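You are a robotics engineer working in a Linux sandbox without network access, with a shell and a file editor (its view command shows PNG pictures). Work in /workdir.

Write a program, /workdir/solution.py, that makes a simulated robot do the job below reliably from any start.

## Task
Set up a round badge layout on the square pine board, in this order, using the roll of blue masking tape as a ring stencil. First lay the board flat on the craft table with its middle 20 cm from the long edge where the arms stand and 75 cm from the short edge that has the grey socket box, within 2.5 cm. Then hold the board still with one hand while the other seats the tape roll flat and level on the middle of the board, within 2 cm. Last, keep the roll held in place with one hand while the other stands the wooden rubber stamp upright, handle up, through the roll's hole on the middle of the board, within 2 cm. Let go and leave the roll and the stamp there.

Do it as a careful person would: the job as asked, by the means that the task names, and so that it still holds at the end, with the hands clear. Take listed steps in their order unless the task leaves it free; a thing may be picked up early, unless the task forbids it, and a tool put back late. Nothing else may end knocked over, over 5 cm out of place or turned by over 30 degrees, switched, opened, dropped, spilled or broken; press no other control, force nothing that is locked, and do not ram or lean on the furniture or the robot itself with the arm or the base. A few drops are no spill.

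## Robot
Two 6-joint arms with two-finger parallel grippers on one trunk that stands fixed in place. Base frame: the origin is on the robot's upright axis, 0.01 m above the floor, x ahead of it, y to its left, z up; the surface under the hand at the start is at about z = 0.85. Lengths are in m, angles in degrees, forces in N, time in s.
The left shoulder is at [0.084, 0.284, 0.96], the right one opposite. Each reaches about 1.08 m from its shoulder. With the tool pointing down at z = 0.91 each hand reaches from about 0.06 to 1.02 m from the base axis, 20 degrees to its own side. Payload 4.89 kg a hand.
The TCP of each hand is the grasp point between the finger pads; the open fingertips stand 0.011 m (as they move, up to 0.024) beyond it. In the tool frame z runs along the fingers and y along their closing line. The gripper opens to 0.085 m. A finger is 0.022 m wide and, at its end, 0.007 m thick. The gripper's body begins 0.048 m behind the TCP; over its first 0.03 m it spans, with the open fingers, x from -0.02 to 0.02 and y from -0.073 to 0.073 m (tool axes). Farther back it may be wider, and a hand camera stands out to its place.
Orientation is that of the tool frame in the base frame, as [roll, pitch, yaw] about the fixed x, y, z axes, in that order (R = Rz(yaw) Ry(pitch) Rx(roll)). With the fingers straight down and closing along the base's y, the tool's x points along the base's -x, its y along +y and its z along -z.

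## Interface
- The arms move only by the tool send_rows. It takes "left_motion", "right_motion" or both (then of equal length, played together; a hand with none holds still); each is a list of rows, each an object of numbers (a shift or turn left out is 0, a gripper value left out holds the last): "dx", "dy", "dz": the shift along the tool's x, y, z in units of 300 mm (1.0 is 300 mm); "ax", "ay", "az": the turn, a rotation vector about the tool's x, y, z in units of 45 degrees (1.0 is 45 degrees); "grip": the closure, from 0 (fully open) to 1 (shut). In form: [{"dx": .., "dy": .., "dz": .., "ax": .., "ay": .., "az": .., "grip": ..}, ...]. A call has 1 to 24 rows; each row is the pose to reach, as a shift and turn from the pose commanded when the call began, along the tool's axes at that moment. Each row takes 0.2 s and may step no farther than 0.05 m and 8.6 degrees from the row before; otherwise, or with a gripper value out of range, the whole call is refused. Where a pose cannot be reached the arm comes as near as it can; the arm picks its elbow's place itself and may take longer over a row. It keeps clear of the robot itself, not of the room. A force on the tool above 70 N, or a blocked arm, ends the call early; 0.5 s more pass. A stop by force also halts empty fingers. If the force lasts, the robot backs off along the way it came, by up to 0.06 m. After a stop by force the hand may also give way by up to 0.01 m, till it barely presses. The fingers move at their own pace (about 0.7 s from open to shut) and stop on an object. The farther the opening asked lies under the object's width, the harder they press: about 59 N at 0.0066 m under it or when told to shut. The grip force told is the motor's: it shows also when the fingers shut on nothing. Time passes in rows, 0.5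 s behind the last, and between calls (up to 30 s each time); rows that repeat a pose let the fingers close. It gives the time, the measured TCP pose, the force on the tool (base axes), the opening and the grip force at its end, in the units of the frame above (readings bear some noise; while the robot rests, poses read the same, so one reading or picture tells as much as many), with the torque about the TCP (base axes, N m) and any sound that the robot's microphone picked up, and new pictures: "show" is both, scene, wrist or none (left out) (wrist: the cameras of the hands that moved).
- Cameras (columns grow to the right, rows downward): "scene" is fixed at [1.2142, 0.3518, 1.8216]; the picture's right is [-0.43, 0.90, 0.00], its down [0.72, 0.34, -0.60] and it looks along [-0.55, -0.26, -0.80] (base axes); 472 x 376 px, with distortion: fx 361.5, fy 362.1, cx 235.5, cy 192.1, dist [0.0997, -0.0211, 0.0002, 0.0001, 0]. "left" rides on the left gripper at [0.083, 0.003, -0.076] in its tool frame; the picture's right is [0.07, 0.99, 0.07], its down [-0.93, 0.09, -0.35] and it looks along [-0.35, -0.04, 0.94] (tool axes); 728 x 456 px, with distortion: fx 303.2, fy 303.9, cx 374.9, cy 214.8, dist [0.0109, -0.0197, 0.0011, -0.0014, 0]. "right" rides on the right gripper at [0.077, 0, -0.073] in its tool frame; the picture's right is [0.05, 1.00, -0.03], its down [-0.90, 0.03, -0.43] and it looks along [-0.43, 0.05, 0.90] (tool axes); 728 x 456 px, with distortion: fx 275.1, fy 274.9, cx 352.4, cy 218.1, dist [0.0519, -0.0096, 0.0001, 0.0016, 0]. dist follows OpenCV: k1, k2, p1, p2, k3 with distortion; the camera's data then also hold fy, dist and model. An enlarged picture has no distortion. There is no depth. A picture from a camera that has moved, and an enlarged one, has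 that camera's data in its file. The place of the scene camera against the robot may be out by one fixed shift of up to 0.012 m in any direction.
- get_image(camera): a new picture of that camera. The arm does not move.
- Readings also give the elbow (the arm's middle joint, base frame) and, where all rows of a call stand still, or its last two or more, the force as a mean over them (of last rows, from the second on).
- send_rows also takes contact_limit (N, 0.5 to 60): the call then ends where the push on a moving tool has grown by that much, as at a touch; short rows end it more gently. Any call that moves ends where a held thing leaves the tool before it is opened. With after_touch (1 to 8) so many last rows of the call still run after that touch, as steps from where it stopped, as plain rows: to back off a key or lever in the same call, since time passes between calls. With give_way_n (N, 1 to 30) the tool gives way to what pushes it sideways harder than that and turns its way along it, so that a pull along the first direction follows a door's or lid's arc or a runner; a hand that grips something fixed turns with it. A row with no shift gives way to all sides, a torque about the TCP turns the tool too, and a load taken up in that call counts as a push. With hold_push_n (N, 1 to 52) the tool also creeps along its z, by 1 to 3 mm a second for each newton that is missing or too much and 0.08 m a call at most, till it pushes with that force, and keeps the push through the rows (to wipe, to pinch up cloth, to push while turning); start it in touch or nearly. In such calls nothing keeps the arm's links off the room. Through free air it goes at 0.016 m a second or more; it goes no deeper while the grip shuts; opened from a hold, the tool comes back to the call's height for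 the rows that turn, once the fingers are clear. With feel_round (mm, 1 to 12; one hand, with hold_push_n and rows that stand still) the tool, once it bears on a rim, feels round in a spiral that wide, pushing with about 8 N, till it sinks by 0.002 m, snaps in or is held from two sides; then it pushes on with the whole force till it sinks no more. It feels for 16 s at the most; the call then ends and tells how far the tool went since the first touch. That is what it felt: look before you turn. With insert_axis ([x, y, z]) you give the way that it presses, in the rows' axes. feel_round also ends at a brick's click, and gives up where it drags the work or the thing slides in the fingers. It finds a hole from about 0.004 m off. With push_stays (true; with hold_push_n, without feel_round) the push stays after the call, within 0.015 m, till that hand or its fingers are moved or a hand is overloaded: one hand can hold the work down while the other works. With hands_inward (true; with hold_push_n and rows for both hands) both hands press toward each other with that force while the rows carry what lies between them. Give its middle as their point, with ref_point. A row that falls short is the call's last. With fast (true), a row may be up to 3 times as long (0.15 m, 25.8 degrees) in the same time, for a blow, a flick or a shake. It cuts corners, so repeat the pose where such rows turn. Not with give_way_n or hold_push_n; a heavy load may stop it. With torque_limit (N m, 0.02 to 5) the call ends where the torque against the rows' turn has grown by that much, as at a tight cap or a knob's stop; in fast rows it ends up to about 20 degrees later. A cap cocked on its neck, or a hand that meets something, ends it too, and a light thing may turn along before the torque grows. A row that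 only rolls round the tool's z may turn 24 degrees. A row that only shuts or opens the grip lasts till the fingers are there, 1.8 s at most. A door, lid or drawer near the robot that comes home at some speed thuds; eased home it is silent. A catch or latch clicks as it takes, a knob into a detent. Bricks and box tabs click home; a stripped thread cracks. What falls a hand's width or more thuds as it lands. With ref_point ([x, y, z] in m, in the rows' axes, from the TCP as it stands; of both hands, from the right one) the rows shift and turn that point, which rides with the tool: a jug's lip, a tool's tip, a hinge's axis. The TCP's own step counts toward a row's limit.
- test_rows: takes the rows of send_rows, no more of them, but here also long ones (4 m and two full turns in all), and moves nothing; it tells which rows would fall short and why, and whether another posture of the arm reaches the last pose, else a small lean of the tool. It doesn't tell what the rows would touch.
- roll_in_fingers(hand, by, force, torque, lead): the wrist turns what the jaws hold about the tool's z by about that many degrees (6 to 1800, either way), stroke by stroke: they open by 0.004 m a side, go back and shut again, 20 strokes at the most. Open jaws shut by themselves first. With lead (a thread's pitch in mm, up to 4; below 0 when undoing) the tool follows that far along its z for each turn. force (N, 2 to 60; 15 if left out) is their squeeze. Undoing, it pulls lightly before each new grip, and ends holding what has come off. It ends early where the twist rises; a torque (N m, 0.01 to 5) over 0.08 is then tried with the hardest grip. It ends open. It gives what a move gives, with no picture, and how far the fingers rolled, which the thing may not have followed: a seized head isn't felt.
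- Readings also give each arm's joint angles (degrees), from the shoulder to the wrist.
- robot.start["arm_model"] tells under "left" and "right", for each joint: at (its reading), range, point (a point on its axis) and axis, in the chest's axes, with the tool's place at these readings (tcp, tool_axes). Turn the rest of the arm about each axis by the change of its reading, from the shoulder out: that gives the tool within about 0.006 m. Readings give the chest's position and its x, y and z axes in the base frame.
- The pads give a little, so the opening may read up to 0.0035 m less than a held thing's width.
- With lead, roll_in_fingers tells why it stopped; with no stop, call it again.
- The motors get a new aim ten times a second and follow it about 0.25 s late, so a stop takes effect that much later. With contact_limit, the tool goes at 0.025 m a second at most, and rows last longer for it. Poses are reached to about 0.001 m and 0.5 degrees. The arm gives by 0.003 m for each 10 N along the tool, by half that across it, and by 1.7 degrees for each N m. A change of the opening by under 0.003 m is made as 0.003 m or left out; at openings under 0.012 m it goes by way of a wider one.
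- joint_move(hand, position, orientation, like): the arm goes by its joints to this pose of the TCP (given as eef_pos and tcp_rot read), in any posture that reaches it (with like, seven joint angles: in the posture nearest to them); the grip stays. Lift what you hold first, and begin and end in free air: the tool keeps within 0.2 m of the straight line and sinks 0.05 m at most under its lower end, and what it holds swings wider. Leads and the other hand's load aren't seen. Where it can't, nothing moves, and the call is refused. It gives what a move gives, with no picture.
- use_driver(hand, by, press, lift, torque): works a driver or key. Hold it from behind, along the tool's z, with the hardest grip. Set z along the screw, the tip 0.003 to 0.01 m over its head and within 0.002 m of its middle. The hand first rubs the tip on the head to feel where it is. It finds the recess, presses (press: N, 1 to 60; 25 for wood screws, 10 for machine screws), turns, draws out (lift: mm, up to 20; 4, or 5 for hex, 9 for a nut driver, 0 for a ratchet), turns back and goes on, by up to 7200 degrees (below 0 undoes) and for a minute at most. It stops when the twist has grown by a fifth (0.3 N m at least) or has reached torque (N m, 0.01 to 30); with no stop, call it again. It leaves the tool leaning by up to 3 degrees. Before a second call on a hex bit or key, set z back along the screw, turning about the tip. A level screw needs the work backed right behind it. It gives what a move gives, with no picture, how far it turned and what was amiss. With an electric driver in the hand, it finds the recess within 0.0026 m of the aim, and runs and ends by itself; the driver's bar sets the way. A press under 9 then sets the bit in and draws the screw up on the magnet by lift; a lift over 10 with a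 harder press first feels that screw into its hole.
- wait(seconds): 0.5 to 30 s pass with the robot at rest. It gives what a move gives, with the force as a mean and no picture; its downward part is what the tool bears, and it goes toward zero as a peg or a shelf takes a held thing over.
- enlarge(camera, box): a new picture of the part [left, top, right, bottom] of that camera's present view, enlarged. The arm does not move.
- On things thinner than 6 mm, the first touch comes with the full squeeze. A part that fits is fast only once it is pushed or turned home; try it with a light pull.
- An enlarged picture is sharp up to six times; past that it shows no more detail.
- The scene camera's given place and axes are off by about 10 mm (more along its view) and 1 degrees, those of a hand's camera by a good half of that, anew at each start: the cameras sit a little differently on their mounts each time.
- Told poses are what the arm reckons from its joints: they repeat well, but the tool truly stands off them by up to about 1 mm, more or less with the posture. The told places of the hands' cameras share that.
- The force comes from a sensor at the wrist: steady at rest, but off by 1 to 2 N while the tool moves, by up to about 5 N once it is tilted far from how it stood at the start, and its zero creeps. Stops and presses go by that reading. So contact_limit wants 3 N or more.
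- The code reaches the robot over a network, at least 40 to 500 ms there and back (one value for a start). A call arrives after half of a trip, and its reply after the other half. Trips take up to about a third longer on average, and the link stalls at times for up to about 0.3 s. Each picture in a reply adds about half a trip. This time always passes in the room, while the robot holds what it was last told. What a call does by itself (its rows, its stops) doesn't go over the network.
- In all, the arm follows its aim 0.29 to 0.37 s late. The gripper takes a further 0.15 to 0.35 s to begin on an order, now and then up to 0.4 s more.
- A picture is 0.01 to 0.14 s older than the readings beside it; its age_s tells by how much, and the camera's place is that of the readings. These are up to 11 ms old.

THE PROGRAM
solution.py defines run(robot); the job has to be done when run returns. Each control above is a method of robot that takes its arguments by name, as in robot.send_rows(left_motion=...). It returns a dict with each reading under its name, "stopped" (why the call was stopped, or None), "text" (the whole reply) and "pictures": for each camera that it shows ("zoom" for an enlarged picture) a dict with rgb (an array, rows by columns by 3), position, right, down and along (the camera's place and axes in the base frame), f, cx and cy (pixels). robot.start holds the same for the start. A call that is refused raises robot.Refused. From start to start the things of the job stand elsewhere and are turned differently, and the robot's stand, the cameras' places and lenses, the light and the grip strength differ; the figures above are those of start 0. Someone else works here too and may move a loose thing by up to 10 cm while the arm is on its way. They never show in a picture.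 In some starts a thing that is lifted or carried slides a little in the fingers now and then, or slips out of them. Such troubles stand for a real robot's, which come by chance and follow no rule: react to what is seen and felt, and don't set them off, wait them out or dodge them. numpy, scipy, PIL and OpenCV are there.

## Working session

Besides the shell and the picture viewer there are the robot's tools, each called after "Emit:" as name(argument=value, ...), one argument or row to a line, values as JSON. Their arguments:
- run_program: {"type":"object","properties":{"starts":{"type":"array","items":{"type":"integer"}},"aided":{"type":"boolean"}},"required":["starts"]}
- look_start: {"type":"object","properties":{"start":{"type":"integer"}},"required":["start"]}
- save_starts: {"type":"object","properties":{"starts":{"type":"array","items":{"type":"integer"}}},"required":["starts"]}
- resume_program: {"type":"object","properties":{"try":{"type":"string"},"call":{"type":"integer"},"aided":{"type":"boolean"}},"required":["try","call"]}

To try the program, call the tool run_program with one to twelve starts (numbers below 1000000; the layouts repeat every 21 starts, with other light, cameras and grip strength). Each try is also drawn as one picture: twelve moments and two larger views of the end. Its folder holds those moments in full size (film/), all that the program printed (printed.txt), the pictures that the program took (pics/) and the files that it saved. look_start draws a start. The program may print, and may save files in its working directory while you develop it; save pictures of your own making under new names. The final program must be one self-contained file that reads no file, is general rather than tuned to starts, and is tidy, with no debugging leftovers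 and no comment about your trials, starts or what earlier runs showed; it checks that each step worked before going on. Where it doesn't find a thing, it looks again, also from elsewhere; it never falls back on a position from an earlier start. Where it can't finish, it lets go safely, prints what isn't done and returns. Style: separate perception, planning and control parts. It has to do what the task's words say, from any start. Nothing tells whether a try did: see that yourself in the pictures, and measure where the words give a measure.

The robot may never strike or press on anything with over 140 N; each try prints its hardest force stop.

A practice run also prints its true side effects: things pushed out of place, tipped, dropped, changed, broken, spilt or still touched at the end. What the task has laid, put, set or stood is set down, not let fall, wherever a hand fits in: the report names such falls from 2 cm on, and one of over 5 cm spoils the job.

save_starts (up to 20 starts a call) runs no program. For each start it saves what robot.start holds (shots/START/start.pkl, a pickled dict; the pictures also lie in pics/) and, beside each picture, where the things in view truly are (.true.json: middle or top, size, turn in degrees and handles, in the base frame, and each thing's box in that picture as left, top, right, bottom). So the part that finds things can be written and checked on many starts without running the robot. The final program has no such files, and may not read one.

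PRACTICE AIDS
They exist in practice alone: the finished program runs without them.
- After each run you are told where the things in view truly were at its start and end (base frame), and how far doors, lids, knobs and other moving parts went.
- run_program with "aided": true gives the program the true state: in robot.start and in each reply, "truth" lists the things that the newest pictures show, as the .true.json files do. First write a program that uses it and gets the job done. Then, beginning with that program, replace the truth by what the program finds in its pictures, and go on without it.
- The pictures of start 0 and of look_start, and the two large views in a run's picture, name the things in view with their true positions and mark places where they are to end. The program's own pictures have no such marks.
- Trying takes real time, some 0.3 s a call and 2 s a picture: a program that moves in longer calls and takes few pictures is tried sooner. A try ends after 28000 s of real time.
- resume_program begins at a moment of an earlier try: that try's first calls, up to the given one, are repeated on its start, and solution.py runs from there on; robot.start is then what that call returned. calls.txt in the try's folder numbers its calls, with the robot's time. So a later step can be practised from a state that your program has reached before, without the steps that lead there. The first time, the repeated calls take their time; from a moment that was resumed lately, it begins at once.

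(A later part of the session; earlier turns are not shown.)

View /workdir/runs/037_start225/film.png

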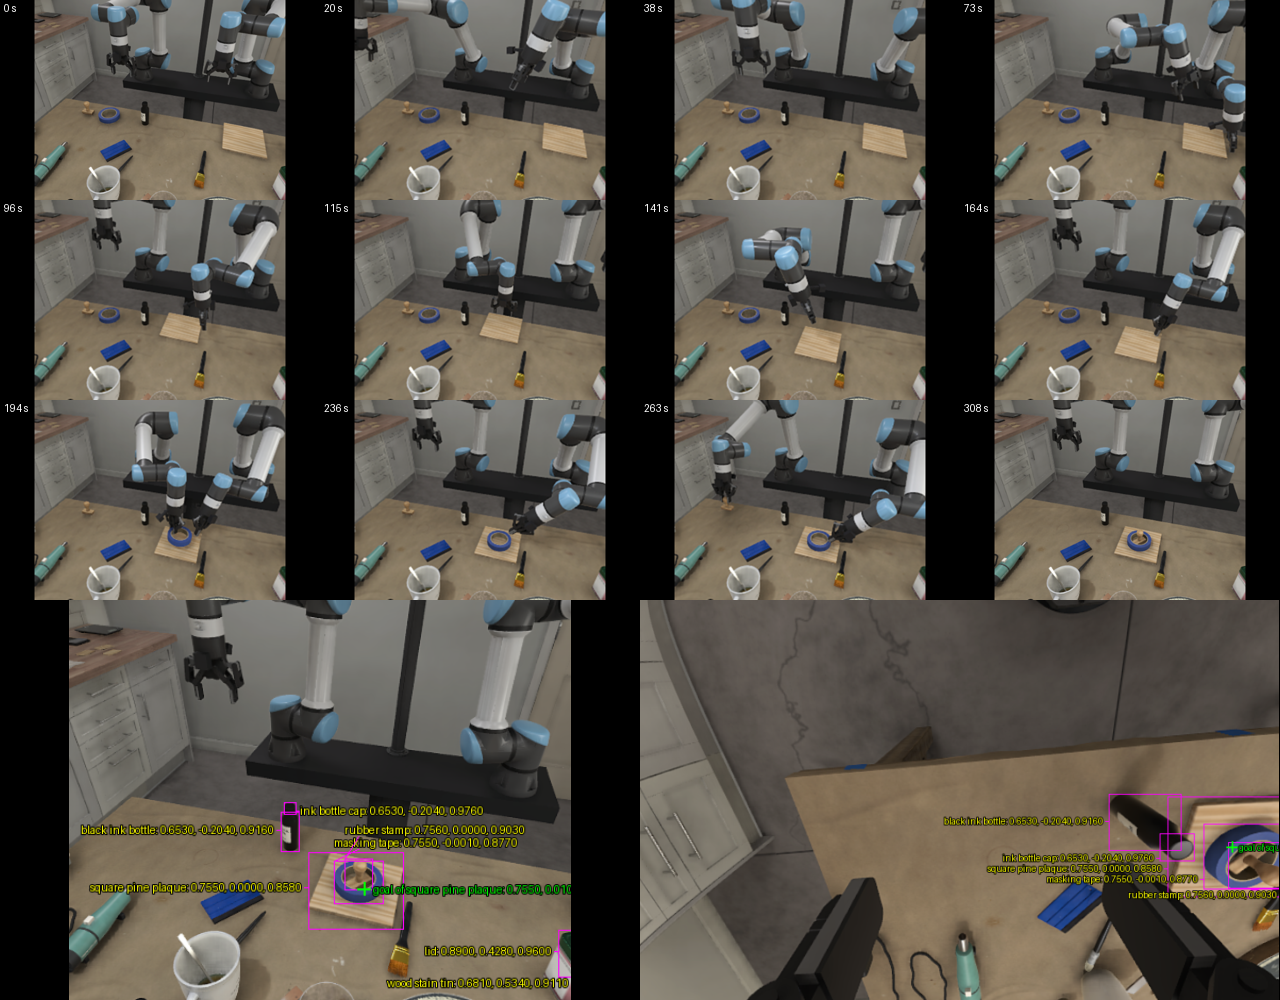

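```bash
cd /workdir && md5sum runs/036_*/solution.py runs/037_*/solution.py | awk '{print $1}' | sort | uniq -c
```

```text
     20 5ad81086d8466471e05b97832d2973b8
```

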